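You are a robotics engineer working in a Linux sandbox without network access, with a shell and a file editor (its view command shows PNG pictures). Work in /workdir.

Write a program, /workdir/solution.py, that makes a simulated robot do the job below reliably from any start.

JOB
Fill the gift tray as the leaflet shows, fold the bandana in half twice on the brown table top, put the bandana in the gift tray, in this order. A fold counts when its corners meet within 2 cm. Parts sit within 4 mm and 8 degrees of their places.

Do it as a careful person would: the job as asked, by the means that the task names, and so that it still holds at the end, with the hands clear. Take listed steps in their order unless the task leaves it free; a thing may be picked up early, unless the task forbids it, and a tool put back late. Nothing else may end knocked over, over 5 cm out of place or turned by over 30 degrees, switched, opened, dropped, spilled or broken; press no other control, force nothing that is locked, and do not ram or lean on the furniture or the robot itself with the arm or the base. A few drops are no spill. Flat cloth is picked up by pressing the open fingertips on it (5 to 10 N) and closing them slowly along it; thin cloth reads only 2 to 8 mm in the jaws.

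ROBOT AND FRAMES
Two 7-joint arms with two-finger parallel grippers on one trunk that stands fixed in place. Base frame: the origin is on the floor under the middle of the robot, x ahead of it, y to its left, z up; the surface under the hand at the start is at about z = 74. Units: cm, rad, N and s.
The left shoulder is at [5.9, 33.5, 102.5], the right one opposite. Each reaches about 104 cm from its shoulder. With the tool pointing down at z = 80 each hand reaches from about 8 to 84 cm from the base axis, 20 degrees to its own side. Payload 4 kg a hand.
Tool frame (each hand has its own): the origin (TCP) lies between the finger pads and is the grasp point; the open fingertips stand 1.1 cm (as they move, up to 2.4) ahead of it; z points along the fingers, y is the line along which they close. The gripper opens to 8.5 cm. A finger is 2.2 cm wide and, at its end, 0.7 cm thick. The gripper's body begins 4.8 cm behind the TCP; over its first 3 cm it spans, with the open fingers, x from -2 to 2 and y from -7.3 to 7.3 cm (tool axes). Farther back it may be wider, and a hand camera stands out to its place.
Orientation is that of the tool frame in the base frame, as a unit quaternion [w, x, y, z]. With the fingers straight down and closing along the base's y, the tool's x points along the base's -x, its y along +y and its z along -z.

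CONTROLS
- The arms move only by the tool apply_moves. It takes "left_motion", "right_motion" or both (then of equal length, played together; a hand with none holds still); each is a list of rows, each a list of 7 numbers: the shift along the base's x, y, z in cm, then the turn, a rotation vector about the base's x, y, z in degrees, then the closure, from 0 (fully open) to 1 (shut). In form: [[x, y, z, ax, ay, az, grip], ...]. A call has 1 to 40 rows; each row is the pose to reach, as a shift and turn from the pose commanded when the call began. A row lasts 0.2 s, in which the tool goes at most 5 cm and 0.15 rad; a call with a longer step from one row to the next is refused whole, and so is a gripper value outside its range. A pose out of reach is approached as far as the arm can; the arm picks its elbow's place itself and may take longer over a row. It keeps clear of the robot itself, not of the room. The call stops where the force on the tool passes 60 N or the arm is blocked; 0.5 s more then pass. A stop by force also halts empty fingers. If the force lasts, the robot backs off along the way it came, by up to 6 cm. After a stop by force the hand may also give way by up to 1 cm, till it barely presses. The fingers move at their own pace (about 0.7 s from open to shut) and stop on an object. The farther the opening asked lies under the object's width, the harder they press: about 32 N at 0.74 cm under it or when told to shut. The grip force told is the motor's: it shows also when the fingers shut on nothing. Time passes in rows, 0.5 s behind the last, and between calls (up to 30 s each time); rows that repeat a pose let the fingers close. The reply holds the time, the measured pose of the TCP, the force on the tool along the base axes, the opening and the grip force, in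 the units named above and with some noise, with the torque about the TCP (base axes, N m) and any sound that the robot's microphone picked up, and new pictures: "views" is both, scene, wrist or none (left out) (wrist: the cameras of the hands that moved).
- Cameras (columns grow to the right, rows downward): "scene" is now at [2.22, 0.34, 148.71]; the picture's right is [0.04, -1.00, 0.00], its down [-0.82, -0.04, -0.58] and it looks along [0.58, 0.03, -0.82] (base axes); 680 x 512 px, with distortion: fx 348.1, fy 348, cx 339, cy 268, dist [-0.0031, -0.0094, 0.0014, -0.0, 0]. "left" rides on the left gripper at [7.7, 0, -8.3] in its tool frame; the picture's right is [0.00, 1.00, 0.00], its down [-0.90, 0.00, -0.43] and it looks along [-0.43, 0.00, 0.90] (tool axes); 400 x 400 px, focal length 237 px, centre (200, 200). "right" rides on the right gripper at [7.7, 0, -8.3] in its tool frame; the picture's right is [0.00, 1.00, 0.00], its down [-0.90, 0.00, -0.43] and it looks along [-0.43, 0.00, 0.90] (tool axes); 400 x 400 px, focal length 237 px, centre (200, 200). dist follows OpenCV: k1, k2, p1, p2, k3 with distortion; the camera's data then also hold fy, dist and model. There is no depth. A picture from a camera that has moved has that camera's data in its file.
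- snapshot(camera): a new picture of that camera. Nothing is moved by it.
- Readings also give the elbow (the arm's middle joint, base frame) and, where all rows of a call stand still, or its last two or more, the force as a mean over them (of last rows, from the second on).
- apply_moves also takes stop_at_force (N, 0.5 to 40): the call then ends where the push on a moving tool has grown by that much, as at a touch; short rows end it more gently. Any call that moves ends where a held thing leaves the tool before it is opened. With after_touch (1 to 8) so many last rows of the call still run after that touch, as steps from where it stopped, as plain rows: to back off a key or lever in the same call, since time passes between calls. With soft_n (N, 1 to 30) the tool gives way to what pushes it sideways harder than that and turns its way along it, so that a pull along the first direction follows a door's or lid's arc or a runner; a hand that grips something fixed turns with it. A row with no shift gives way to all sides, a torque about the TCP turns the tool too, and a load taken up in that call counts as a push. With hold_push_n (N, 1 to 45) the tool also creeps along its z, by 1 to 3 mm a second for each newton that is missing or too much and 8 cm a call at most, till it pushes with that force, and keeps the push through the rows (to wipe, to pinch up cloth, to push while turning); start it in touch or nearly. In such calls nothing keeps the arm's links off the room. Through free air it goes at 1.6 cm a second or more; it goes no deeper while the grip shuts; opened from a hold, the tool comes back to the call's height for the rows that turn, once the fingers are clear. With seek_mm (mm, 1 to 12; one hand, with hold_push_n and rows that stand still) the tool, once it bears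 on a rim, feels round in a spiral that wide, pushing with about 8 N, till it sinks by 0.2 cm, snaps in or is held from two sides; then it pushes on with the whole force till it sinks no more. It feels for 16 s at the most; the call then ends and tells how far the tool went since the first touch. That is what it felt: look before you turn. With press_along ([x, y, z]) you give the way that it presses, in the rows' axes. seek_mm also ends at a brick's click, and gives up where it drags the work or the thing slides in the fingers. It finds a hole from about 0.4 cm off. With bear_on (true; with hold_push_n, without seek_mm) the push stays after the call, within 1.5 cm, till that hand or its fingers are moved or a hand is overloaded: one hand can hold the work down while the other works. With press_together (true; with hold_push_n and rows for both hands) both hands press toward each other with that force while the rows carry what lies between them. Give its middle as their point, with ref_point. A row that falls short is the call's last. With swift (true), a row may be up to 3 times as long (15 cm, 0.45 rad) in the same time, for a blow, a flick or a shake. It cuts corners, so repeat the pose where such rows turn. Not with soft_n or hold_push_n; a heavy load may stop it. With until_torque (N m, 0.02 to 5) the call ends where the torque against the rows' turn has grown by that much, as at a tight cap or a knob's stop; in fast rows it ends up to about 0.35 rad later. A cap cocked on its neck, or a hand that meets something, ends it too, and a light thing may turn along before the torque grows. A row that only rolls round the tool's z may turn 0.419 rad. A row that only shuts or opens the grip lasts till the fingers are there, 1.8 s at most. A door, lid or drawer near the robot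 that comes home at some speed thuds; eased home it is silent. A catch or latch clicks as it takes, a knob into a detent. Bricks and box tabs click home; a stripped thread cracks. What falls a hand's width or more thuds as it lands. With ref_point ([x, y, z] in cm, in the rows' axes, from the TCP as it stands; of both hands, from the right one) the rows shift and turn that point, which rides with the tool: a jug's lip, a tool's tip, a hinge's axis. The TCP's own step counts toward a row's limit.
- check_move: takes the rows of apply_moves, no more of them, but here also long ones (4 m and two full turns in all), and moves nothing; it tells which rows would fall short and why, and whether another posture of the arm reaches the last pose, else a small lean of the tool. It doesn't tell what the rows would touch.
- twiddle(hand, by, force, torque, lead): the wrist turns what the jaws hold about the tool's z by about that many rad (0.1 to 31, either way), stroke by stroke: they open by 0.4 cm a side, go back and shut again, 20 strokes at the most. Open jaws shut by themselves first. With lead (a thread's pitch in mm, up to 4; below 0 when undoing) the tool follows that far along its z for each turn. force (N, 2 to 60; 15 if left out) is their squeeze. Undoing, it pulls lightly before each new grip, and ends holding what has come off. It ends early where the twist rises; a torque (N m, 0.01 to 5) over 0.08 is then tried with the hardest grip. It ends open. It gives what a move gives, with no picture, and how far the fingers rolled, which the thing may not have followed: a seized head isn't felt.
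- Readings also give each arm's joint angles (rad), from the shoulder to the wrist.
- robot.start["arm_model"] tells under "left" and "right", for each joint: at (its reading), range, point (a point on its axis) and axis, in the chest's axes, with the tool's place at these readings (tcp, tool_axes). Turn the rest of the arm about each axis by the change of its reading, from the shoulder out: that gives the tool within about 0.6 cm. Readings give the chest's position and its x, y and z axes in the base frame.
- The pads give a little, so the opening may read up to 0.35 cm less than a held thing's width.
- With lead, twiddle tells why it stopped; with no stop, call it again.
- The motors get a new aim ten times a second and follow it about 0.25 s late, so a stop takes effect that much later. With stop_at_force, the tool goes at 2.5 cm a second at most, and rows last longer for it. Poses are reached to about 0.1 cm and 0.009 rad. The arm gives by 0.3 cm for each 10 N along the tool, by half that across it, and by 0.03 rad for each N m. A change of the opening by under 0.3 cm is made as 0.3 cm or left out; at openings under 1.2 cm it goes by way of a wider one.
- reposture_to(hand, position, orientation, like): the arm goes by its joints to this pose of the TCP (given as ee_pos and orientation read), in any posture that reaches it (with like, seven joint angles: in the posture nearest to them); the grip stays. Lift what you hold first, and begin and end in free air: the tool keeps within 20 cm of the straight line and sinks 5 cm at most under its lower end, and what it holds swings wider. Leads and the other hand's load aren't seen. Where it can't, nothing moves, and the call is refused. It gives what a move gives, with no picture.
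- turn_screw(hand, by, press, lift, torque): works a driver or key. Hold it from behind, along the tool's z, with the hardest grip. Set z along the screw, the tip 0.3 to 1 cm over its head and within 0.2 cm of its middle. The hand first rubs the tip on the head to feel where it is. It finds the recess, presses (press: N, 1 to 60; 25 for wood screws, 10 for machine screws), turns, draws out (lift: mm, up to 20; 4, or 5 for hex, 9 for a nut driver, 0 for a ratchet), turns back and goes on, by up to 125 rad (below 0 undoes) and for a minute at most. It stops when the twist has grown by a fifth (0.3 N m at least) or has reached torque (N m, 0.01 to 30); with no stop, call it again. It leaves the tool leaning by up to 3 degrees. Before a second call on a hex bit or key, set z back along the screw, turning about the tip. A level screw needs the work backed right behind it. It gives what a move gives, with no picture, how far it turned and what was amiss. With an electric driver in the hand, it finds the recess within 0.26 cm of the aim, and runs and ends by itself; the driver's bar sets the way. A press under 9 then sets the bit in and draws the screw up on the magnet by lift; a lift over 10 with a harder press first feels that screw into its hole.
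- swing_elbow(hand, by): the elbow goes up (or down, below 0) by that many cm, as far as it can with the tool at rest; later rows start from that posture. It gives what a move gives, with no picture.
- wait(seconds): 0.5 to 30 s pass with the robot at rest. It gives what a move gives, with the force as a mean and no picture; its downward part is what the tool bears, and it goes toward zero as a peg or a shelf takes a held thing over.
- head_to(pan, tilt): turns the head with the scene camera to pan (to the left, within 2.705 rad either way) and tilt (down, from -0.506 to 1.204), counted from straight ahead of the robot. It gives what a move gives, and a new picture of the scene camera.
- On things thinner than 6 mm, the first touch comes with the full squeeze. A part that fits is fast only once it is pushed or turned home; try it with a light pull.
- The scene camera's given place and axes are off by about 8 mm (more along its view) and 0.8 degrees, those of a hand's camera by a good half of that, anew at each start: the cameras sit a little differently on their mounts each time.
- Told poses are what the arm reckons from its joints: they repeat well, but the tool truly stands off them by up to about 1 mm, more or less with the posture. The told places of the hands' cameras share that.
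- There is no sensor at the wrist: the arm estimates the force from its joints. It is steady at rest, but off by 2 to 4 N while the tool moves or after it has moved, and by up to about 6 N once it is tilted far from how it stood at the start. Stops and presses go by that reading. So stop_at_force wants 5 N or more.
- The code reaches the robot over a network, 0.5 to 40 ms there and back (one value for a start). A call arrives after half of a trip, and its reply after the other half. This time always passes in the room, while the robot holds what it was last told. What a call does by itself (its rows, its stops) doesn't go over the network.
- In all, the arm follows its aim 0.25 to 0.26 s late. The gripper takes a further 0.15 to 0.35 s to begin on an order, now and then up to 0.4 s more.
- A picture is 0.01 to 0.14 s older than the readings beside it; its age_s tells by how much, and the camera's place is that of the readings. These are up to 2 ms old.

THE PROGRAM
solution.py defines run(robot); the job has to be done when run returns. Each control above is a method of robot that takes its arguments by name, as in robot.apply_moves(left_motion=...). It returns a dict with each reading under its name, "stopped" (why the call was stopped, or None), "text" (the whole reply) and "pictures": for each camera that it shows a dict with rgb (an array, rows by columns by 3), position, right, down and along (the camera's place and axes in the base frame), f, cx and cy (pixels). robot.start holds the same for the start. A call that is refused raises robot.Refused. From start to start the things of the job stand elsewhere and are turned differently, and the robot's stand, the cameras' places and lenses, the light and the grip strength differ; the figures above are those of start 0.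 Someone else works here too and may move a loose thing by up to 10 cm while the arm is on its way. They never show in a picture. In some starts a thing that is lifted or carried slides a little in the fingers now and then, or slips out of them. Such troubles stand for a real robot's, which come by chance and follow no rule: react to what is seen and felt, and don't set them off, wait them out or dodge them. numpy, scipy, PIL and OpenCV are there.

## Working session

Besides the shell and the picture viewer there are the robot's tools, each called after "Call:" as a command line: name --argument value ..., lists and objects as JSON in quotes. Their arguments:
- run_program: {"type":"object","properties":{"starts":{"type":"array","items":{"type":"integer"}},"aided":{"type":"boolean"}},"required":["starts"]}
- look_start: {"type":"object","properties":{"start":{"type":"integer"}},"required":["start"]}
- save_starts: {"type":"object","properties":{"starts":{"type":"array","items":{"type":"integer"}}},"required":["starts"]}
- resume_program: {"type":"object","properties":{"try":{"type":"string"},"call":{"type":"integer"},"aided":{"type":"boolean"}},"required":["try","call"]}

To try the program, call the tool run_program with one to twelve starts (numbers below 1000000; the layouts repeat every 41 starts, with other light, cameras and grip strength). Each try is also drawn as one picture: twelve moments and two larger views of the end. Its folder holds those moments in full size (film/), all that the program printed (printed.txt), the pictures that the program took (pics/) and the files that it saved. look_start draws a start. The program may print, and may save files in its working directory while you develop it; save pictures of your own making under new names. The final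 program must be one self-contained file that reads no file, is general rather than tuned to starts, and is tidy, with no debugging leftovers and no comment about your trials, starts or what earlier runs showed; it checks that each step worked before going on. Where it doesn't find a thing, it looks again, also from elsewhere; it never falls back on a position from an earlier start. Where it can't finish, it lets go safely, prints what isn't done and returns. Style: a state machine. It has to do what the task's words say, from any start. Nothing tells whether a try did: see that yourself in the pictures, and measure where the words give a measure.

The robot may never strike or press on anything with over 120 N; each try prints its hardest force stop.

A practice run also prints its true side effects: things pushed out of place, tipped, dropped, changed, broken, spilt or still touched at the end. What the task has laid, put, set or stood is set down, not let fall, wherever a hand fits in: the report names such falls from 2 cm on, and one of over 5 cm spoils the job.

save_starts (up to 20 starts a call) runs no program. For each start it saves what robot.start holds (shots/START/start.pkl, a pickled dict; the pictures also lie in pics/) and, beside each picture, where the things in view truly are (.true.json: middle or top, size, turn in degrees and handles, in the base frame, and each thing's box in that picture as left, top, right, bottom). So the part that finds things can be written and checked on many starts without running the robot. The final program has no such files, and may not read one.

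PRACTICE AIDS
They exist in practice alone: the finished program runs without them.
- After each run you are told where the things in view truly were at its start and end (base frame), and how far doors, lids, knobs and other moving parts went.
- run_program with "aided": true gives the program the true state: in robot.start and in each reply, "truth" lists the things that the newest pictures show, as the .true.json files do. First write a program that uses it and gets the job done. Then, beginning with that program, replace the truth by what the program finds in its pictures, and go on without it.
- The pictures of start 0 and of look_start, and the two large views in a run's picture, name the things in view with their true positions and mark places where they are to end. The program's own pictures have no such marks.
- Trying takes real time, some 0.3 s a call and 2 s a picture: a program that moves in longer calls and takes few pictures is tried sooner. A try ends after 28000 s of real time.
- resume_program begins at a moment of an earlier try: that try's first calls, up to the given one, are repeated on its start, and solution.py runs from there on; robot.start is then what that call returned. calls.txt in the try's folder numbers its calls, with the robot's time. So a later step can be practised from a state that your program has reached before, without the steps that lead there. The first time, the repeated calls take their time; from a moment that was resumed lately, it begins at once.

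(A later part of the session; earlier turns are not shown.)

```bash
cd /workdir; sed -n 1,300p src/f_parts.py
```

```text
# ---------------------------------------------------------------- handling the parts

PAD_DEPTH = .9                                      # a part is held this far behind the fingertips
EASY_REACH = 68.                                    # from the shoulder, with the fingers straight down
SLACK, RELEASE = 1.6, 1.1                           # how much wider than a part the fingers open to take and to leave it
HANDOVER = vec(50, 0, 92)                           # where the hands meet to turn a long part over
WALL_OPENING = 1.8                                  # their opening over a wall of the tray


class Seat:
    """Where a part belongs: its host, its pose there, how deep it goes in and how far above the floor it is let go."""

    def __init__(self, host, pose, depth, early=0.):
        self.host, self.pose, self.depth, self.early = host, pose, depth, early


SEATS = {
    'divider': Seat('tray', frame(0, SLOT_Y, TRAY_WALL), TRAY_HEIGHT - TRAY_WALL),
    'insert': Seat('tray', frame(0, INSERT_Y, TRAY_WALL), TRAY_HEIGHT - TRAY_WALL, early=1.1),   # no finger fits beside it
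    **{name: Seat('insert', frame(x, 0, INSERT_TOP - POCKET_DEPTH), POCKET_DEPTH) for name, x in POCKET_X.items()},
    'pot': Seat('insert', frame(WELL_X, 0, INSERT_TOP - WELL_DEPTH), WELL_DEPTH),
    'gold ring': Seat('insert', frame(PEG_X, 0, INSERT_TOP), PEG_TOP - INSERT_TOP),
    'silver ring': Seat('insert', frame(PEG_X, 0, INSERT_TOP + RING_HEIGHT), PEG_TOP - INSERT_TOP - RING_HEIGHT)}


def lead_in(name, attempt):
    """The poses by which a part passes the rim of its seat, from where its foot is level with that rim."""
    if name == 'divider':
        # One end, then the other, sweeps across its slot as it sinks; the first end is kept against its wall.
        end, poses = vec(-10.45, 0, 0), []
        for t in np.linspace(0, 1, 37):
            poses.append(Frame((.2, .22 * np.sin(6 * np.pi * t), .25 - .8 * t), turn((0, -3, 0))))
        for t in np.linspace(0, 1, 37):
            poses.append(Frame((-.2 - .2 * t, 0, -.55 - .1 * t), turn((0, 2.4 * (t - 1), (.9 + .3 * attempt) * np.sin(6 * np.pi * t)))))
        return [Frame(end) @ pose @ Frame(-end) for pose in poses]
    if name == 'insert':
        # Its outer edge dips in first and is laid against the wall, which leaves the other one clear of the ribs.
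        edge = vec(0, 2.8, 0)
        return [Frame(edge + (0, y, z), turn((roll, 0, 0))) @ Frame(-edge)
                for y, z, roll in ((-.15, 1, -6), (-.15, -.3, -6), (.35, -.35, -6), (.45, -.8, 0))]
    aside = towards(135 * attempt) * min(.04 * attempt, .16)
    return [Frame(aside + z * UP) for z in (.4, -.5)]


# Where a part may be gripped: the point between the pads, the line they close along, the width, and a cost.
ALONG, ACROSS = vec(1, 0, 0), vec(0, 1, 0)
GRIPS = {
    'divider': [((x, 0, z), ACROSS, 1.2, cost + z - 1.9) for x, cost in ((-2.2, 0), (-4.5, 1), (2.5, 2.5), (5, 3.5)) for z in (1.9, 2.6)],
    'insert': [((x, 0, z), side * ACROSS, 5.6, abs(x) / 3 + 3.65 - z) for x in (0, 2, -2, 4, -4) for z in (3.65, 2.5) for side in (1, -1)],
    **dict.fromkeys(POCKET_X, [((0, 0, 2.85), ACROSS, 1.6, 0), ((0, 0, 3.15), ACROSS, 1.6, .5),
                               ((0, 0, 2), ACROSS, 1.6, 1), ((0, 0, 2.4), ALONG, 2.4, 1.5), ((0, 0, 1.7), ALONG, 2.4, 3)]),
    'pot': [((0, 0, 2.75), ACROSS, 3.2, 0), ((0, 0, 3.05), ACROSS, 3.2, .7), ((0, 0, 1.9), ACROSS, 3.2, 1)],
    **dict.fromkeys(('gold ring', 'silver ring'), [((0, 0, 1.15), ACROSS, 2.6, 0), ((0, 0, 1.45), ACROSS, 2.6, .8),
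                                                   ((0, 0, 1.7), ACROSS, 2.6, 2)])}


# How far a gripped part may be off (cm, degrees) while it still stands, and once it hangs and may have slid down.
STANDING, HANGING = ((.2, .06, .04), (.4, .5, .5)), ((.03, .06, .5), (.4, 1.5, .5))


def upper_face(pose):
    """The outward direction, in a long part's own frame, of the face that is uppermost."""
    return max((ACROSS, -ACROSS, UP, -UP), key=lambda face: pose.R[2] @ face)


def face_hold(thing, face, x, side, angle=0, depth=PAD_DEPTH):
    """The tool in a long part's frame when the fingers straddle one of its faces, and the width between them."""
    box, closing = thing.solids[0], side * np.cross(ALONG, face)
    fingers, width = turn(closing * angle) @ -face, 2 * np.abs(closing) @ box.half
    point = box.mid + face * box.half + x * ALONG
    return Frame(point + fingers * (depth - tip_reach(width)), np.c_[np.cross(closing, fingers), closing, fingers]), width


class Plan:
    """How a part is taken and where it goes: the tool in the part's frame at either end, and the spin of the part."""

    def __init__(self, thing, width, hold, taking, spin, goal):
        self.thing, self.width, self.hold, self.taking, self.spin, self.goal = thing, width, hold, taking, spin, goal
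        self.purpose = 'set down'                   # or 'seat', or 'turn over'
        self.squeeze = 0 if thing.name == 'divider' else width - .35    # the others are held gently: the insert would crush
        self.opening = min(width + SLACK + angle_between(hold.R[:, 1], taking.R[:, 1]) / 25, WIDE_OPEN)

    def fits(self, body, hand):
        """Whether a hand holds something of the part's width."""
        return body.holds(hand) and abs(body.width(hand) - self.width + .1) < .35


class Planner:
    """Chooses how the right hand grips a thing so that it can both take it and leave it."""

    def __init__(self, body, scene):
        self.body, self.scene, self.arm = body, scene, body.arms['right']

    def strain(self, tool):
        """How awkward a tool pose is for the arm."""
        lean, span = angle_between(tool.R[:, 2], -UP), max(self.arm.span(tool), self.arm.span(tool.shifted(7 * UP)))
        if lean > 62 or span > ARM_SPAN[1] or self.arm.span(tool) < ARM_SPAN[0]:
            return np.inf
        twist = (heading(-tool.R[:, 0]) - self.arm.bearing(tool.p)) % 360 - 180
        return (lean / 18) ** 2 + (twist / 140) ** 4 + max(span - 68, 0) / 3

    def room(self, thing, pose, tool, openings):
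        """How far the hand stays from the table and from other things as it goes in and out."""
        fingers, rest = (np.vstack(group) for group in zip(*map(hand_points, openings)))
        points = tool(np.vstack([fingers, rest]))
        swept = np.vstack([points, points + 2 * UP, points + 4.5 * UP, points - 2.5 * tool.R[:, 2], points - 5 * tool.R[:, 2]])
        return min(self.scene.clearance(swept, thing), thing.distance(tool(rest), pose).min()), points[:, 2].min() - TABLE

    def crowding(self, *grasp):
        beside, below = self.room(*grasp)
        return .25 / beside if min(beside, below) > .12 else np.inf

    def holds(self, thing):
        """The ways to hold a thing: cost, the tool in the thing's frame, and the width between the pads."""
        standing = upright(self.scene.placed[thing])
        if thing.radius > 10 and not standing:
            face = upper_face(self.scene.placed[thing])
            for x, side, angle, depth in itertools.product((0, 3.5, -3.5), (1, -1), (0, 15, -15, 30, -30), (1.6, .95, .6)):
                yield (abs(x) / 2 - 2 * depth, *face_hold(thing, face, x, side, angle, depth))
            return
        for (point, closing, width, cost), back in itertools.product(GRIPS[thing.name], (0,) if standing else (0, .35, .7, 1.15)):
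            cost = cost if standing else abs(point[2] - thing.solids[0].mid[2])
            for angle in (0, 10, -10, 20, -20, 30, -30, 45, -45, 60, -60, 75, -75, 90, -90, 105, -105, 120, -120, 135, -135):
                fingers = turn(closing * angle) @ -UP
                axes = np.c_[np.cross(closing, fingers), closing, fingers]
                yield cost + back, Frame(point + fingers * (PAD_DEPTH - back - tip_reach(width)), axes), width
        if thing.name == 'insert':
            # At the end of the arm's reach the fingers lean across it: one lies on its upper edge, the other's tip on its side.
            for x, side, skew in itertools.product((0, 3, -3), (1, -1), (10, -10, 18, -18)):
                axes = turn((skew, 0, 0)) @ frame(yaw=90 - 90 * side).R @ FINGERS_DOWN
                down = PAD_DEPTH + 5.6 * np.sin(np.radians(abs(skew)))
                tips = vec(x, -2.8 * np.sign(skew), INSERT_TOP - down)
                width = 5.6 * np.cos(np.radians(skew)) + down * np.sin(np.radians(abs(skew)))
                yield 2 + abs(x) / 3, Frame(tips + axes @ (0, side * np.sign(skew) * width / 2, -tip_reach(width)), axes), width

    def takings(self, thing, hold, width):
        """The tool poses that lead to a hold, with their costs: the narrow divider squares itself to leaning fingers."""
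        pivot = Frame((0, 0, tip_reach(width) - PAD_DEPTH))
        return [(hold @ pivot.turned((skew, 0, 0)) @ pivot.inv, 2 * bool(skew) + abs(skew) / 8)
                for skew in ((0, 12, -12, 22, -22, 32, -32) if width < 1.3 else (0,))]

    def devise(self, thing, goals):
        """The easiest plan that takes a part to one of the goals (pose, cost); None if there is none."""
        pose, queue, order = self.scene.placed[thing], [], itertools.count()
        spins = thing.spins if upright(pose) or thing.radius < 10 else (0,)
        for cost, hold, width in self.holds(thing) if goals else ():
            picks = sorted(((c + self.strain(pose @ frame(yaw=spin) @ taking), spin, taking) for spin in spins
                            for taking, c in self.takings(thing, hold, width)), key=lambda entry: entry[0])
            if picks[0][0] < np.inf:
                places = sorted(((c + 1.5 * self.strain(goal @ hold), goal) for goal, c in goals), key=lambda entry: entry[0])
                heapq.heappush(queue, (cost + picks[0][0] + places[0][0], next(order), (cost, hold, width, picks, places)))
        tried, reached = 0, {}
        while queue and queue[0][0] < np.inf and tried + len(reached) < 200:
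            total, _, entry = heapq.heappop(queue)
            if isinstance(entry, Plan):
                take, leave = self.stances(entry)
                key = entry.taking, entry.spin
                if key not in reached:
                    reached[key] = self.joints_at(take)
                tried += reached[key] is not None
                if reached[key] is not None and self.arm.follow(reached[key], [take] + self.scene.way(take, leave)) is not None:
                    print('  plan', thing.name, round(total, 1), entry.hold.p, 'lean', *[s.lean for s in self.stances(entry)], 'yaw', *[round(s.yaw) for s in self.stances(entry)])  #D
                    return entry
                continue
            cost, hold, width, picks, places = entry
            places = [(c + self.crowding(thing, goal, goal @ hold, (width, width + RELEASE)), goal) for c, goal in places[:16] if c < np.inf]
            for c, spin, taking in picks[:16] if min(c for c, _ in places) < np.inf else []:
                plans = [(d, Plan(thing, width, hold, taking, spin, goal)) for d, goal in places if c + d < np.inf]
                if plans:
                    c += self.crowding(thing, pose, pose @ frame(yaw=spin) @ taking, (width, plans[0][1].opening))
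                for d, plan in plans:
                    take, leave = self.stances(plan)
                    heapq.heappush(queue, (cost + c + d + abs(take.yaw - leave.yaw) / 400, next(order), plan))
        return None

    def choose(self, thing):
        """A plan that seats a part or turns a long one over; failing that, one that stands it in a better place, or lays it there."""
        pose = self.scene.placed[thing]
        standing = upright(pose)
        plan = self.devise(thing, self.seat_goals(thing) if standing else [(pose, 0)] if thing.radius > 10 else [])
        if plan:
            plan.purpose = 'seat' if standing else 'turn over'
        for rest in thing.rests[:1 if standing else None]:
            plan = plan or self.devise(thing, self.free_goals(thing, rest))
        return plan

    def shove(self, thing):
        """The stances from and to which the fingertips push a part a little way, toward the arm if there is room."""
        scene, pose, opening = self.scene, self.scene.placed[thing], min(.7 * thing.radius, 6)
        points, hand, options = pose(thing.points), np.vstack(hand_points(opening)), []
        middle = points.mean(0)
        outward, floor = level(middle - self.arm.shoulder), scene.floor(middle[None])[0]
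        for aside, lean, spin in itertools.product(range(-150, 181, 30), (0, 15, 30, 45), (0, 180)):
            ahead = towards(heading(-outward) + aside)
            on_part = self.arm.stance(Stance.by_tips(middle, heading(ahead) + spin, outward * lean, opening).tool, opening)
            on_part = on_part.but(by=(floor + .35 - on_part.tool(hand)[:, 2].min()) * UP)
            start = next(stance for stance in (on_part.but(by=-back * ahead) for back in np.arange(1, 40, .5))
                         if thing.distance(np.vstack([stance.tool(hand) + up * UP for up in (0, 1.5, 3)]), pose).min() > .6)
            for length in (7, 4) if scene.clearance(start.tool(hand), thing) > .2 else ():
                end = start.but(by=length * ahead)
                swept = np.vstack([points + k * ahead for k in range(1, length + 1)] + [end.tool(hand)])
                if scene.on_table(middle[None] + (length + 3) * ahead) or abs(aside) < 45:
                    room = max(scene.clearance(swept, thing), .3)
                    options.append((self.strain(start.tool) + abs(aside) / 15 + 1 / room - length / 3, start, end))
        for cost, start, end in sorted(options, key=lambda option: option[0])[:30]:
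            if cost < np.inf and self.body.can_go('right', scene.way(self.body.stance('right'), start) + [end]):
                return start, end
        raise Trouble(f'there is no way to grip or push the {thing.name}')

    def stances(self, plan):
        taken = self.scene.placed[plan.thing] @ frame(yaw=plan.spin)
        return self.arm.stance(taken @ plan.taking, plan.opening), self.arm.stance(plan.goal @ plan.hold, plan.squeeze)

    def joints_at(self, take):
        """The arm's joint angles once it has gone in to take a part; None if it can't get there."""
        now = self.body.stance('right')
        return self.arm.follow(self.body.joints('right'), [now] + self.scene.way(now, take.but(by=-7 * take.tool.R[:, 2])) + [take])

    def seat_goals(self, thing):
        seat = SEATS[thing.name]
        pose = (self.scene.placed[self.scene.things[seat.host]] @ seat.pose).shifted(seat.early * UP)
        return [(pose @ frame(yaw=spin), 0) for spin in thing.spins]

    def free_goals(self, thing, rest=Frame()):
        """Free places in easy reach, on the table or in the tray, where a part may be left to be gripped anew.

        One that is left lying points its top aside and a little toward the arm, with room for the leaning hand that is to stand it up."""
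        scene, goals, hand = self.scene, collections.defaultdict(list), np.vstack(hand_points(4.5))
        spots = np.vstack([scene.table_spots, scene.placed[scene.tray]((0, BED_Y, 0))])
        for spot, z in zip(spots, scene.floor(spots)):
            cost = (norm((spot - self.arm.shoulder)[:2]) - 54) ** 2 / 80
            for yaw in range(0, 360, 30) if cost < 3 and scene.clearance(at_height(spot, TABLE + 2)[None], thing) > 2.9 else ():
                pose = frame(spot[0], spot[1], z, yaw) @ rest
                points, top = pose(thing.points[::3]), pose.R[:, 2]
                askew = 0 if upright(pose) else angle_between(top, level(self.arm.shoulder - spot))
                if askew < 110 and scene.on_bare_table(points):
                    needed = [at_level(points, TABLE + 2.5)]
                    if not upright(pose):
                        needed.append(Stance.by_tips(pose((0, 0, 1.7)), heading(top), -45 * top, 4.5).tool(hand))
                    room = scene.clearance(np.vstack(needed), thing)
                    goals[yaw] += [(pose, cost + 6 / room + abs(askew - 75) / 15)] if room > 1.5 else []
        return [goal for group in goals.values() for goal in sorted(group, key=lambda goal: goal[1])[:8]]


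class Handler(Planner):
    """Picks and places rigid things with the right hand."""

    def __init__(self, body, scene):
        super().__init__(body, scene)
        self.plan = self.grip = None                # grip: the held part in the tool frame
        self.tray_home = None                       # where the tray stood before the hand first moved it

    def take(self, plan):
        """Looks at the part once more from close by, and grips it. False if it has to be planned anew."""
        body, scene, thing = self.body, self.scene, plan.thing
        take, expected = self.stances(plan)[0], scene.placed[thing]
        scene.travel('right', take.but(by=-7 * take.tool.R[:, 2]))
        if not scene.update(body.view('right'), thing) or not alike(scene.placed[thing], expected, thing):
            return False
        pose = min((scene.placed[thing] @ frame(yaw=spin) for spin in thing.spins),
                   key=lambda pose: norm(turn_of(pose.R @ (expected @ frame(yaw=plan.spin)).R.T)))
        take = Stance.of(pose @ plan.taking, take.yaw, take.opening)
        body.move('right', take.but(by=-4 * take.tool.R[:, 2]))
        body.go({'right': [take]}, step=.5, rest=1, stop_at_force=7)
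        tool = body.tool('right')
        if norm(tool.p - take.p) < .45:
            body.grip('right', plan.squeeze)
        print('  take', tool.p - take.p, 'width', body.width('right'), body.reading['right_grasp_force'])  #D
        if not plan.fits(body, 'right'):
            self.let_go(plan.opening, -take.tool.R[:, 2])
            return False
        squared = tool @ plan.taking.inv @ plan.hold
        self.plan, self.grip = plan, Frame(squared.inv(pose.p) * (1, 0, 1) + plan.hold.inv.p * ACROSS, plan.hold.R.T)
        view = body.view('right')
        self.inspect(view, STANDING)                # later, a picture could not tell a part off sideways from one slid down
        if thing.name == 'pot' and not lid_shows(view, view.tool @ self.grip):
            print('! pot reversed')  #D
            scene.placed[thing] = pose @ lying((180, 0, 0), 3.2)
            self.let_go(plan.opening, -take.tool.R[:, 2])
            return False
        return True

    def lift(self):
        self.withdraw_left()
        del self.scene.placed[self.plan.thing]
        self.body.move('right', self.body.stance('right').but(by=1.5 * UP), step=.75)

    def push(self, thing):
        start, end = self.shove(thing)
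        self.scene.travel('right', start.but(by=4 * UP))
        if not self.body.go({'right': [start]}, step=.5, rest=1, stop_at_force=7):
            self.body.go({'right': [end]}, step=.5, stop_at_force=10)
        now = self.body.stance('right')
        self.body.move('right', now.but(by=level(start.p - end.p) + .5 * UP), now.but(by=level(start.p - end.p) + 7 * UP), step=2)
        self.scene.forget(thing, self.scene.placed[thing].p + now.p - start.p)
        print('! pushed', thing.name, start.p, now.p, start.lean)  #D

    def turn_over(self):
```

```bash
cd /workdir; sed -n 301,600p src/f_parts.py
```

```text
        """Rolls the held part by a quarter turn and gives it to the left hand, from which it can be gripped anew from above."""
        body, scene, thing = self.body, self.scene, self.plan.thing
        body.move('right', body.stance('right').but(z=max(body.tool('right').p[2], HANDOVER[2])), rest=1)
        self.inspect(body.view('right'))
        face, now = upper_face(body.tool('right') @ self.grip), body.stance('right')
        rising = UP if face @ ACROSS else -self.plan.hold.R[:, 1]
        axes = np.array([np.cross(rising, face), -face, rising])
        goal = Frame(HANDOVER - axes @ thing.solids[0].mid, axes)
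        giving = Stance.of(goal @ self.grip.inv, 90, self.plan.squeeze)
        holds = [face_hold(thing, -face, -7.3 * axes[0, 0], side, depth=1.2)[0] for side in (1, -1)]
        taking = body.arms['left'].stance(max((goal @ hold for hold in holds), key=lambda tool: tool.R[0, 0]), self.plan.opening)
        body.move('right', *scene.way(now, Stance(giving.p, max(giving.yaw, 80), opening=giving.opening)), giving, rest=1)
        scene.travel('left', taking.but(by=-6 * taking.tool.R[:, 2]))
        body.move('left', taking, step=.8, rest=1)
        body.grip('left', self.plan.squeeze)
        scene.placed[scene.left_hand] = body.tool('left')
        if not self.plan.fits(body, 'left'):
            self.withdraw_left()
            raise Trouble(f'the left hand has missed the {thing.name}')
        scene.placed[thing] = goal
        self.let_go(self.plan.opening, -giving.tool.R[:, 2])
        print('! handed over', thing.name, body.width('left'), body.reading['left_force'])  #D

    def withdraw_left(self):
        """The left hand leaves a part that it has been holding up."""
        if self.scene.placed.pop(self.scene.left_hand, None):
            self.body.grip('left', min(self.body.width('left') + SLACK, WIDE_OPEN))
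            stance = self.body.stance('left')
            self.body.move('left', stance.but(by=-12 * stance.tool.R[:, 2]), step=2)
            self.scene.park('left')

    def let_go(self, opening, away=UP):
        self.body.grip('right', opening)
        self.grip, stance = None, self.body.stance('right')
        self.body.move('right', stance.but(by=2.5 * away), stance.but(by=7 * away), step=2, rest=1)

    def inspect(self, view, play=HANGING, suspect=False):
        """Measures how the part sits in the fingers: as it was, or slid down or swung about the pads since."""
        thing, tool, pose = self.plan.thing, view.tool, view.tool @ self.grip
        if not self.body.holds('right'):
            raise Trouble(f'the {thing.name} has slipped from the fingers')
        if self.plan.width < 1.3:                   # the divider's swing and height hardly show, and are found by touch
            pose, play = pose @ frame(divider_slip(view, pose)), (STANDING[0], (.4, .03, .5))
        weights = freedom(*play, np.c_[np.cross(tool.R[:, 1], UP), tool.R[:, 1], UP])
        pads = tool @ Frame((0, 0, tip_reach(self.plan.width) - PAD_DEPTH))

        def fitted(swing, drop):
            placed = {**self.scene.placed, thing: (pads @ Frame(R=turn((0, swing, 0))) @ pads.inv @ pose).shifted(-drop * UP)}
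            agreeing, share = fit([view], placed, {thing: (placed[thing], weights)})[thing]
            return agreeing * share * (1 - abs(swing) / 100 - abs(drop) / 10), share, placed[thing]

        drops = (0, .35, .7, 1.05, 1.4) if play is HANGING else (0,)
        fits = [fitted(0, drop) for drop in drops]
        if play is HANGING and (suspect or max(share for _, share, _ in fits) < .65):
            fits += [fitted(swing, drop) for swing in (0, 7, -7, 16, -16, 28, -28) for drop in (-.4,) + drops]
        _, share, found = max(fits, key=lambda entry: entry[0])
        grip = self.grip  #D
        if share > .55:
            self.grip = tool.inv @ found
        print('  held', round(_), round(share, 2), self.grip.p - grip.p, turn_of(self.grip.R @ grip.R.T))  #D
        if play is HANGING and norm(self.grip.p - grip.p) > .2: print('! slid in hand', thing.name, self.grip.p - grip.p, round(share, 2))  #D

    def measure(self, host, suspect=False):
        """Fits the held part and its host in the same picture, so that the camera's errors drop out."""
        scene, view = self.scene, self.body.view('right')
        self.inspect(view, suspect=suspect)
        placed = {**scene.placed, self.plan.thing: view.tool @ self.grip}
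        agreeing, share = fit([view], placed, {host: (placed[host], freedom((.3, .3, .05), (.1, .1, 2)))})[host]
        print('  host', agreeing, round(share, 2), placed[host].p - scene.placed[host].p, turn_of(placed[host].R @ scene.placed[host].R.T))  #D
        if agreeing >= 20 and share > .65:
            scene.put(host, placed[host])
        return share > .5

    def stance_for(self, pose):
        """The stance that has the held part at this pose."""
        return Stance.of(pose @ self.grip.inv, self.arm.stance(self.plan.goal @ self.plan.hold, 0).yaw, self.plan.squeeze)

    def touch_down(self, pose, force=6):
        """Lowers the held part on a pose until it bears. Tells how far above that pose it then is."""
        goal = self.stance_for(pose)
        self.body.go({'right': [goal.but(by=-.5 * UP)]}, step=.25, stop_at_force=force)
        return self.body.tool('right').p[2] - goal.p[2]

    def felt(self, short):
        """Takes note that the held part hangs lower than was thought."""
        self.grip = self.grip.shifted(self.body.tool('right').R.T @ (-short * UP))

    def can_leave(self, goal):
        tool, width = goal @ self.grip.inv, self.plan.width
        return self.strain(tool) < np.inf and min(self.room(self.plan.thing, goal, tool, (width, width + RELEASE))) > -.12

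    def set_down(self):
        """Stands the held part on a free place."""
        scene, plan, thing = self.scene, self.plan, self.plan.thing
        self.body.move('right', self.body.stance('right').but(z=CRUISE), rest=1)
        self.inspect(self.body.view('right'))
        goals = sorted(self.free_goals(thing), key=lambda goal: goal[1] + self.strain(goal[0] @ self.grip.inv))
        for plan.goal in sorted([plan.goal] * (plan.purpose != 'seat') + [goal for goal, _ in goals], key=lambda goal: not self.can_leave(goal)):
            above = self.stance_for(plan.goal.shifted(2.5 * UP))
            if self.body.can_go('right', scene.way(self.body.stance('right'), above)):
                scene.travel('right', above)
                short = self.touch_down(plan.goal)
                print('! set down', thing.name, plan.goal.p, round(short, 2))  #D
                scene.placed[thing] = plan.goal
                return self.let_go(min(plan.width + SLACK, WIDE_OPEN))
        raise Trouble(f'there is no place to set the {thing.name} down')

    def level_divider(self, spin):
        """Presses the divider on the tray's end wall, which swings it level in the fingers and tells how low it hangs."""
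        wall = self.scene.placed[self.scene.tray] @ frame(0, (TRAY_SIZE[1] - TRAY_WALL) / 2, TRAY_HEIGHT) @ spin
        self.grip = Frame(self.grip.p, self.plan.hold.R.T)
        self.scene.travel('right', self.stance_for(wall.shifted(4 * UP)))
        short = self.touch_down(wall.shifted(-.8 * UP), 18) - .8
        print('  level', round(short, 2), self.body.reading['right_force'])  #D
        self.felt(np.clip(short + .05, -.5, .5))

    def steering(self, thing):
        """How a small part is moved aside as it sinks: against the arm's give, and so that it takes the insert to its place."""
        tray, off = self.scene.placed[self.scene.tray], self.misfit(self.scene.insert)[0][0]
        return -tray.R[:, 0] * np.clip(off, -.25, .25) * ('ring' not in thing.name) - .1 * level(self.body.tool('right').p - self.arm.shoulder)

    def seat(self):
        """Carries the held part to its seat and sets it in. False if it is still held, and needs another grip."""
        body, scene, plan = self.body, self.scene, self.plan
        thing, seat = plan.thing, SEATS[plan.thing.name]
        host = scene.things[seat.host]
        spin, small = Frame(R=(scene.placed[host] @ seat.pose).R.T @ plan.goal.R), host is scene.insert
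        first_grip = self.grip

        def from_rim(pose):
            return (scene.placed[host] @ seat.pose).shifted(seat.depth * UP) @ spin @ pose

        for attempt in range(7 if small else 3):
            if thing.name == 'divider':
                if not attempt:
                    scene.travel('right', self.stance_for(from_rim(frame(z=10))))
                    self.measure(host)
                self.level_divider(spin)
            if not (attempt and small):
                scene.travel('right', self.stance_for(from_rim(frame(z=4 if small else 10))))
                if not self.measure(host, attempt > 0):
                    raise Trouble(f'the {host.name} is not where it was')
            body.move('right', self.stance_for(from_rim(frame(z=1.5 if small else 2.5))), step=2, rest=1)
            if small:
                self.measure(host, attempt % 4 > 1)
            if not self.can_leave(from_rim(frame(z=seat.early - seat.depth))):
                print('! cannot leave', thing.name)  #D
                return False
            way = [self.stance_for(from_rim(pose)) for pose in lead_in(thing.name, attempt)]
            aside = (way[-1].p - self.stance_for(from_rim(Frame())).p) * (1, 1, 0)
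            steer = self.steering(thing) if small else 0
            bottom = from_rim(frame(z=seat.early - seat.depth)).shifted(aside + steer)
            if body.go({'right': way[:1]}, step=.4, rest=1, stop_at_force=6) or \
                    body.go({'right': way[1:]}, step=.15, stop_at_force=6 if small else 14):
                short = body.tool('right').p[2] - self.stance_for(bottom).p[2]
            else:
                short = self.touch_down(bottom.shifted(.5 * bool(seat.early) * UP)) + .5 * bool(seat.early)
                for force in (9, 13)[:1 if small else 2]:
                    if .3 < short < max(.8, seat.depth - seat.early - .8):
                        short = self.touch_down(bottom.shifted(.5 * UP), force) + .5
            print('  seat', thing.name, round(short, 2), body.reading['right_force'])  #D
            if short < .7:
                scene.put(host, scene.placed[host].shifted(steer + .1 * level(bottom.p - self.arm.shoulder) if small else .7 * aside))
                scene.placed[thing], scene.hosts[thing] = scene.placed[host] @ seat.pose @ spin, host
                self.let_go(plan.width + RELEASE)
                return True
            print('! rim', thing.name, attempt, round(short, 2))  #D
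            if small and short > seat.depth - .1:
                self.felt(short - seat.depth + .05)
            if attempt == 3:
                self.grip = first_grip
            body.move('right', self.stance_for(from_rim(frame(z=1.5 if small else 4))), step=1)
        return False

    def misfit(self, thing):
        """How far a part is off its seat, in the seat's axes, and by how many degrees it is turned or tipped from it."""
        seat = SEATS[thing.name]
        miss = (self.scene.placed[self.scene.things[seat.host]] @ seat.pose).inv @ self.scene.placed[thing]
        return miss.p, min(norm(turn_of(miss.R @ frame(yaw=spin).R)) for spin in thing.spins) * (len(thing.spins) < 3)

    def sits(self, thing, views):
        """Whether one of the pictures shows a part in its seat."""
        scene, expected = self.scene, self.scene.placed[thing]
        for view in views:
            if scene.hosts[thing] is scene.insert:
                scene.confirm(scene.tray, view, strict=True)
            scene.confirm(scene.hosts[thing], view)
            if scene.confirm(thing, view):
                shift, angle = self.misfit(thing)
                print('  sits', thing.name, shift, round(angle, 1))  #D
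                if abs(shift[1]) < .3 and (angle < 1.5 if thing.name == 'divider' else angle < 8 and abs(shift[0]) < .6):
                    return True
                scene.put(thing, expected)
        return False

    def looks_at(self, thing):
        """Pictures of a part that has just been left: from where the hand is, which won't do for the divider, and from the sides."""
        stance = self.body.stance('right')
        yaw = stance.yaw - self.arm.bearing(stance.p)
        if thing.name != 'divider':
            yield self.body.view('right')
        for spin in sorted((90, -90), key=lambda spin: abs(yaw + spin - 180)):
            yield self.scene.look(self.scene.placed[thing].p, 17, (yaw + spin) % 360)

    def centre_insert(self):
        """Slides the insert to its place, by a part that sits in it."""
        scene = self.scene
        for thing in [scene.things[name] for name in ('pot', *POCKET_X)]:
            plan = self.devise(thing, [(scene.placed[thing] @ frame(yaw=spin), 0) for spin in thing.spins])
            if plan and self.take(plan):
                shift = -1.2 * self.misfit(scene.insert)[0][0] * scene.placed[scene.tray].R[:, 0]
                self.body.move('right', self.body.stance('right').but(by=shift), step=.1, rest=1)
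                scene.put(scene.insert, scene.placed[scene.insert].shifted(shift))
                return self.let_go(plan.width + RELEASE)

    # ---- the tray

    def tray_way(self, goal):
        """The poses by which the tray slides to a goal; None if something is in its way."""
        scene, pose = self.scene, self.scene.placed[self.scene.tray]
        way = [pose.shifted(t * (goal.p - pose.p)).turned(t * turn_of(goal.R @ pose.R.T)) for t in np.linspace(0, 1, 7)]
        room = [scene.clearance(step(scene.tray.edges[:, :3]), scene.tray, *scene.riders(scene.tray)) for step in way]
        return way if min(room) > min(2, room[0] - .1) else None

    def nearer_poses(self):
        """Poses of the tray that bring all its places into easy reach, the nearest first; none if they are in reach."""
        pose = self.scene.placed[self.scene.tray]
        places = pose([(POCKET_X['yellow'], INSERT_Y, 0), (PEG_X, INSERT_Y, 0)])

        def excess(shift):
            return norm((places + shift - self.arm.shoulder)[:, :2], axis=1).max() - EASY_REACH

        shifts = [length * towards(angle) for length in range(1, 17) for angle in range(100, 261, 10) if excess(0) > 1.5]
        return [pose.shifted(shift) for shift in sorted(shifts, key=lambda s: norm(s) + 4 * max(excess(s), 0))]

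    def turned_poses(self):
        """Poses of the tray that are turned and shifted from its own, the nearest first."""
        changes = sorted(itertools.product(range(-90, 91, 15), range(-12, 17, 4)), key=lambda change: abs(change[0]) + 4 * abs(change[1]))
        return [self.scene.placed[self.scene.tray].turned(angle * UP).shifted(vec(x, 0, 0)) for angle, x in changes[1:]]

    def wall_grips(self, way):
        """The hand's stances along a way of the tray, for each grip on a wall that will do, the easiest first."""
        tray, half, options = self.scene.tray, (np.array(TRAY_SIZE) - TRAY_WALL) / 2, []
        grips = [((side * half[0], y), 90) for side in (-1, 1) for y in (-10, -5, 0)]
        grips += [((x, side * half[1]), 0) for side in (-1, 1) for x in (-6, 0, 6)]
        for (point, yaw), flip, lean in itertools.product(grips, (0, 180), (0, 25, -25)):
            axes = frame(yaw=yaw + flip).R @ turn((0, lean, 0)) @ FINGERS_DOWN
            tools = [pose @ Frame(vec(*point, 1.6) - axes[:, 2] * tip_reach(0), axes) for pose in way]
            lever = norm(np.cross(tools[0].p - way[0].p, way[-1].p - way[0].p)) / max(norm(way[-1].p - way[0].p), 5)
            cost = self.strain(tools[0]) + self.strain(tools[-1]) + lever / 4
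            if cost < np.inf:
                stances = [self.arm.stance(tools[0], 0)]
                for tool in tools[1:]:
                    stances.append(Stance.of(tool, stances[-1].yaw, 0))
                options.append((cost + self.crowding(tray, way[0], tools[0], (WALL_OPENING,)), stances))
        return [stances for cost, stances in sorted(options, key=lambda option: option[0]) if cost < np.inf]

    def slide_tray(self, goals):
        """Takes the tray by a wall and slides it over the table, to the first of the goals that it can get to."""
        body, scene, pose = self.body, self.scene, self.scene.placed[self.scene.tray]
        for way in itertools.islice(filter(None, map(self.tray_way, goals)), 8):
            for stances in self.wall_grips(way):
                take = stances[0].but(opening=WALL_OPENING)
                if not body.can_go('right', scene.way(body.stance('right'), take.but(by=7 * UP)) + stances):
                    continue
                scene.travel('right', take.but(by=7 * UP))
                if not scene.confirm(scene.tray, body.view('right')):
                    raise Trouble('the tray is not where it was')
                body.move('right', take.but(by=3 * UP))
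                if not body.go({'right': [take]}, step=.5, stop_at_force=7):
                    self.tray_home = self.tray_home or pose
                    body.grip('right', 0)
                    body.go({'right': stances[1:]}, step=.8, rest=1)
                    now = body.stance('right')
                    scene.put(scene.tray, min(zip(way, stances), key=lambda step: norm(step[1].p - now.p))[0])
                    print('! slid', pose.p[:2], round(heading(pose.R[:, 0])), way[-1].p[:2], round(heading(way[-1].R[:, 0])), now.lean)  #D
                return self.let_go(WALL_OPENING)
        raise Trouble('the tray cannot be moved')
```

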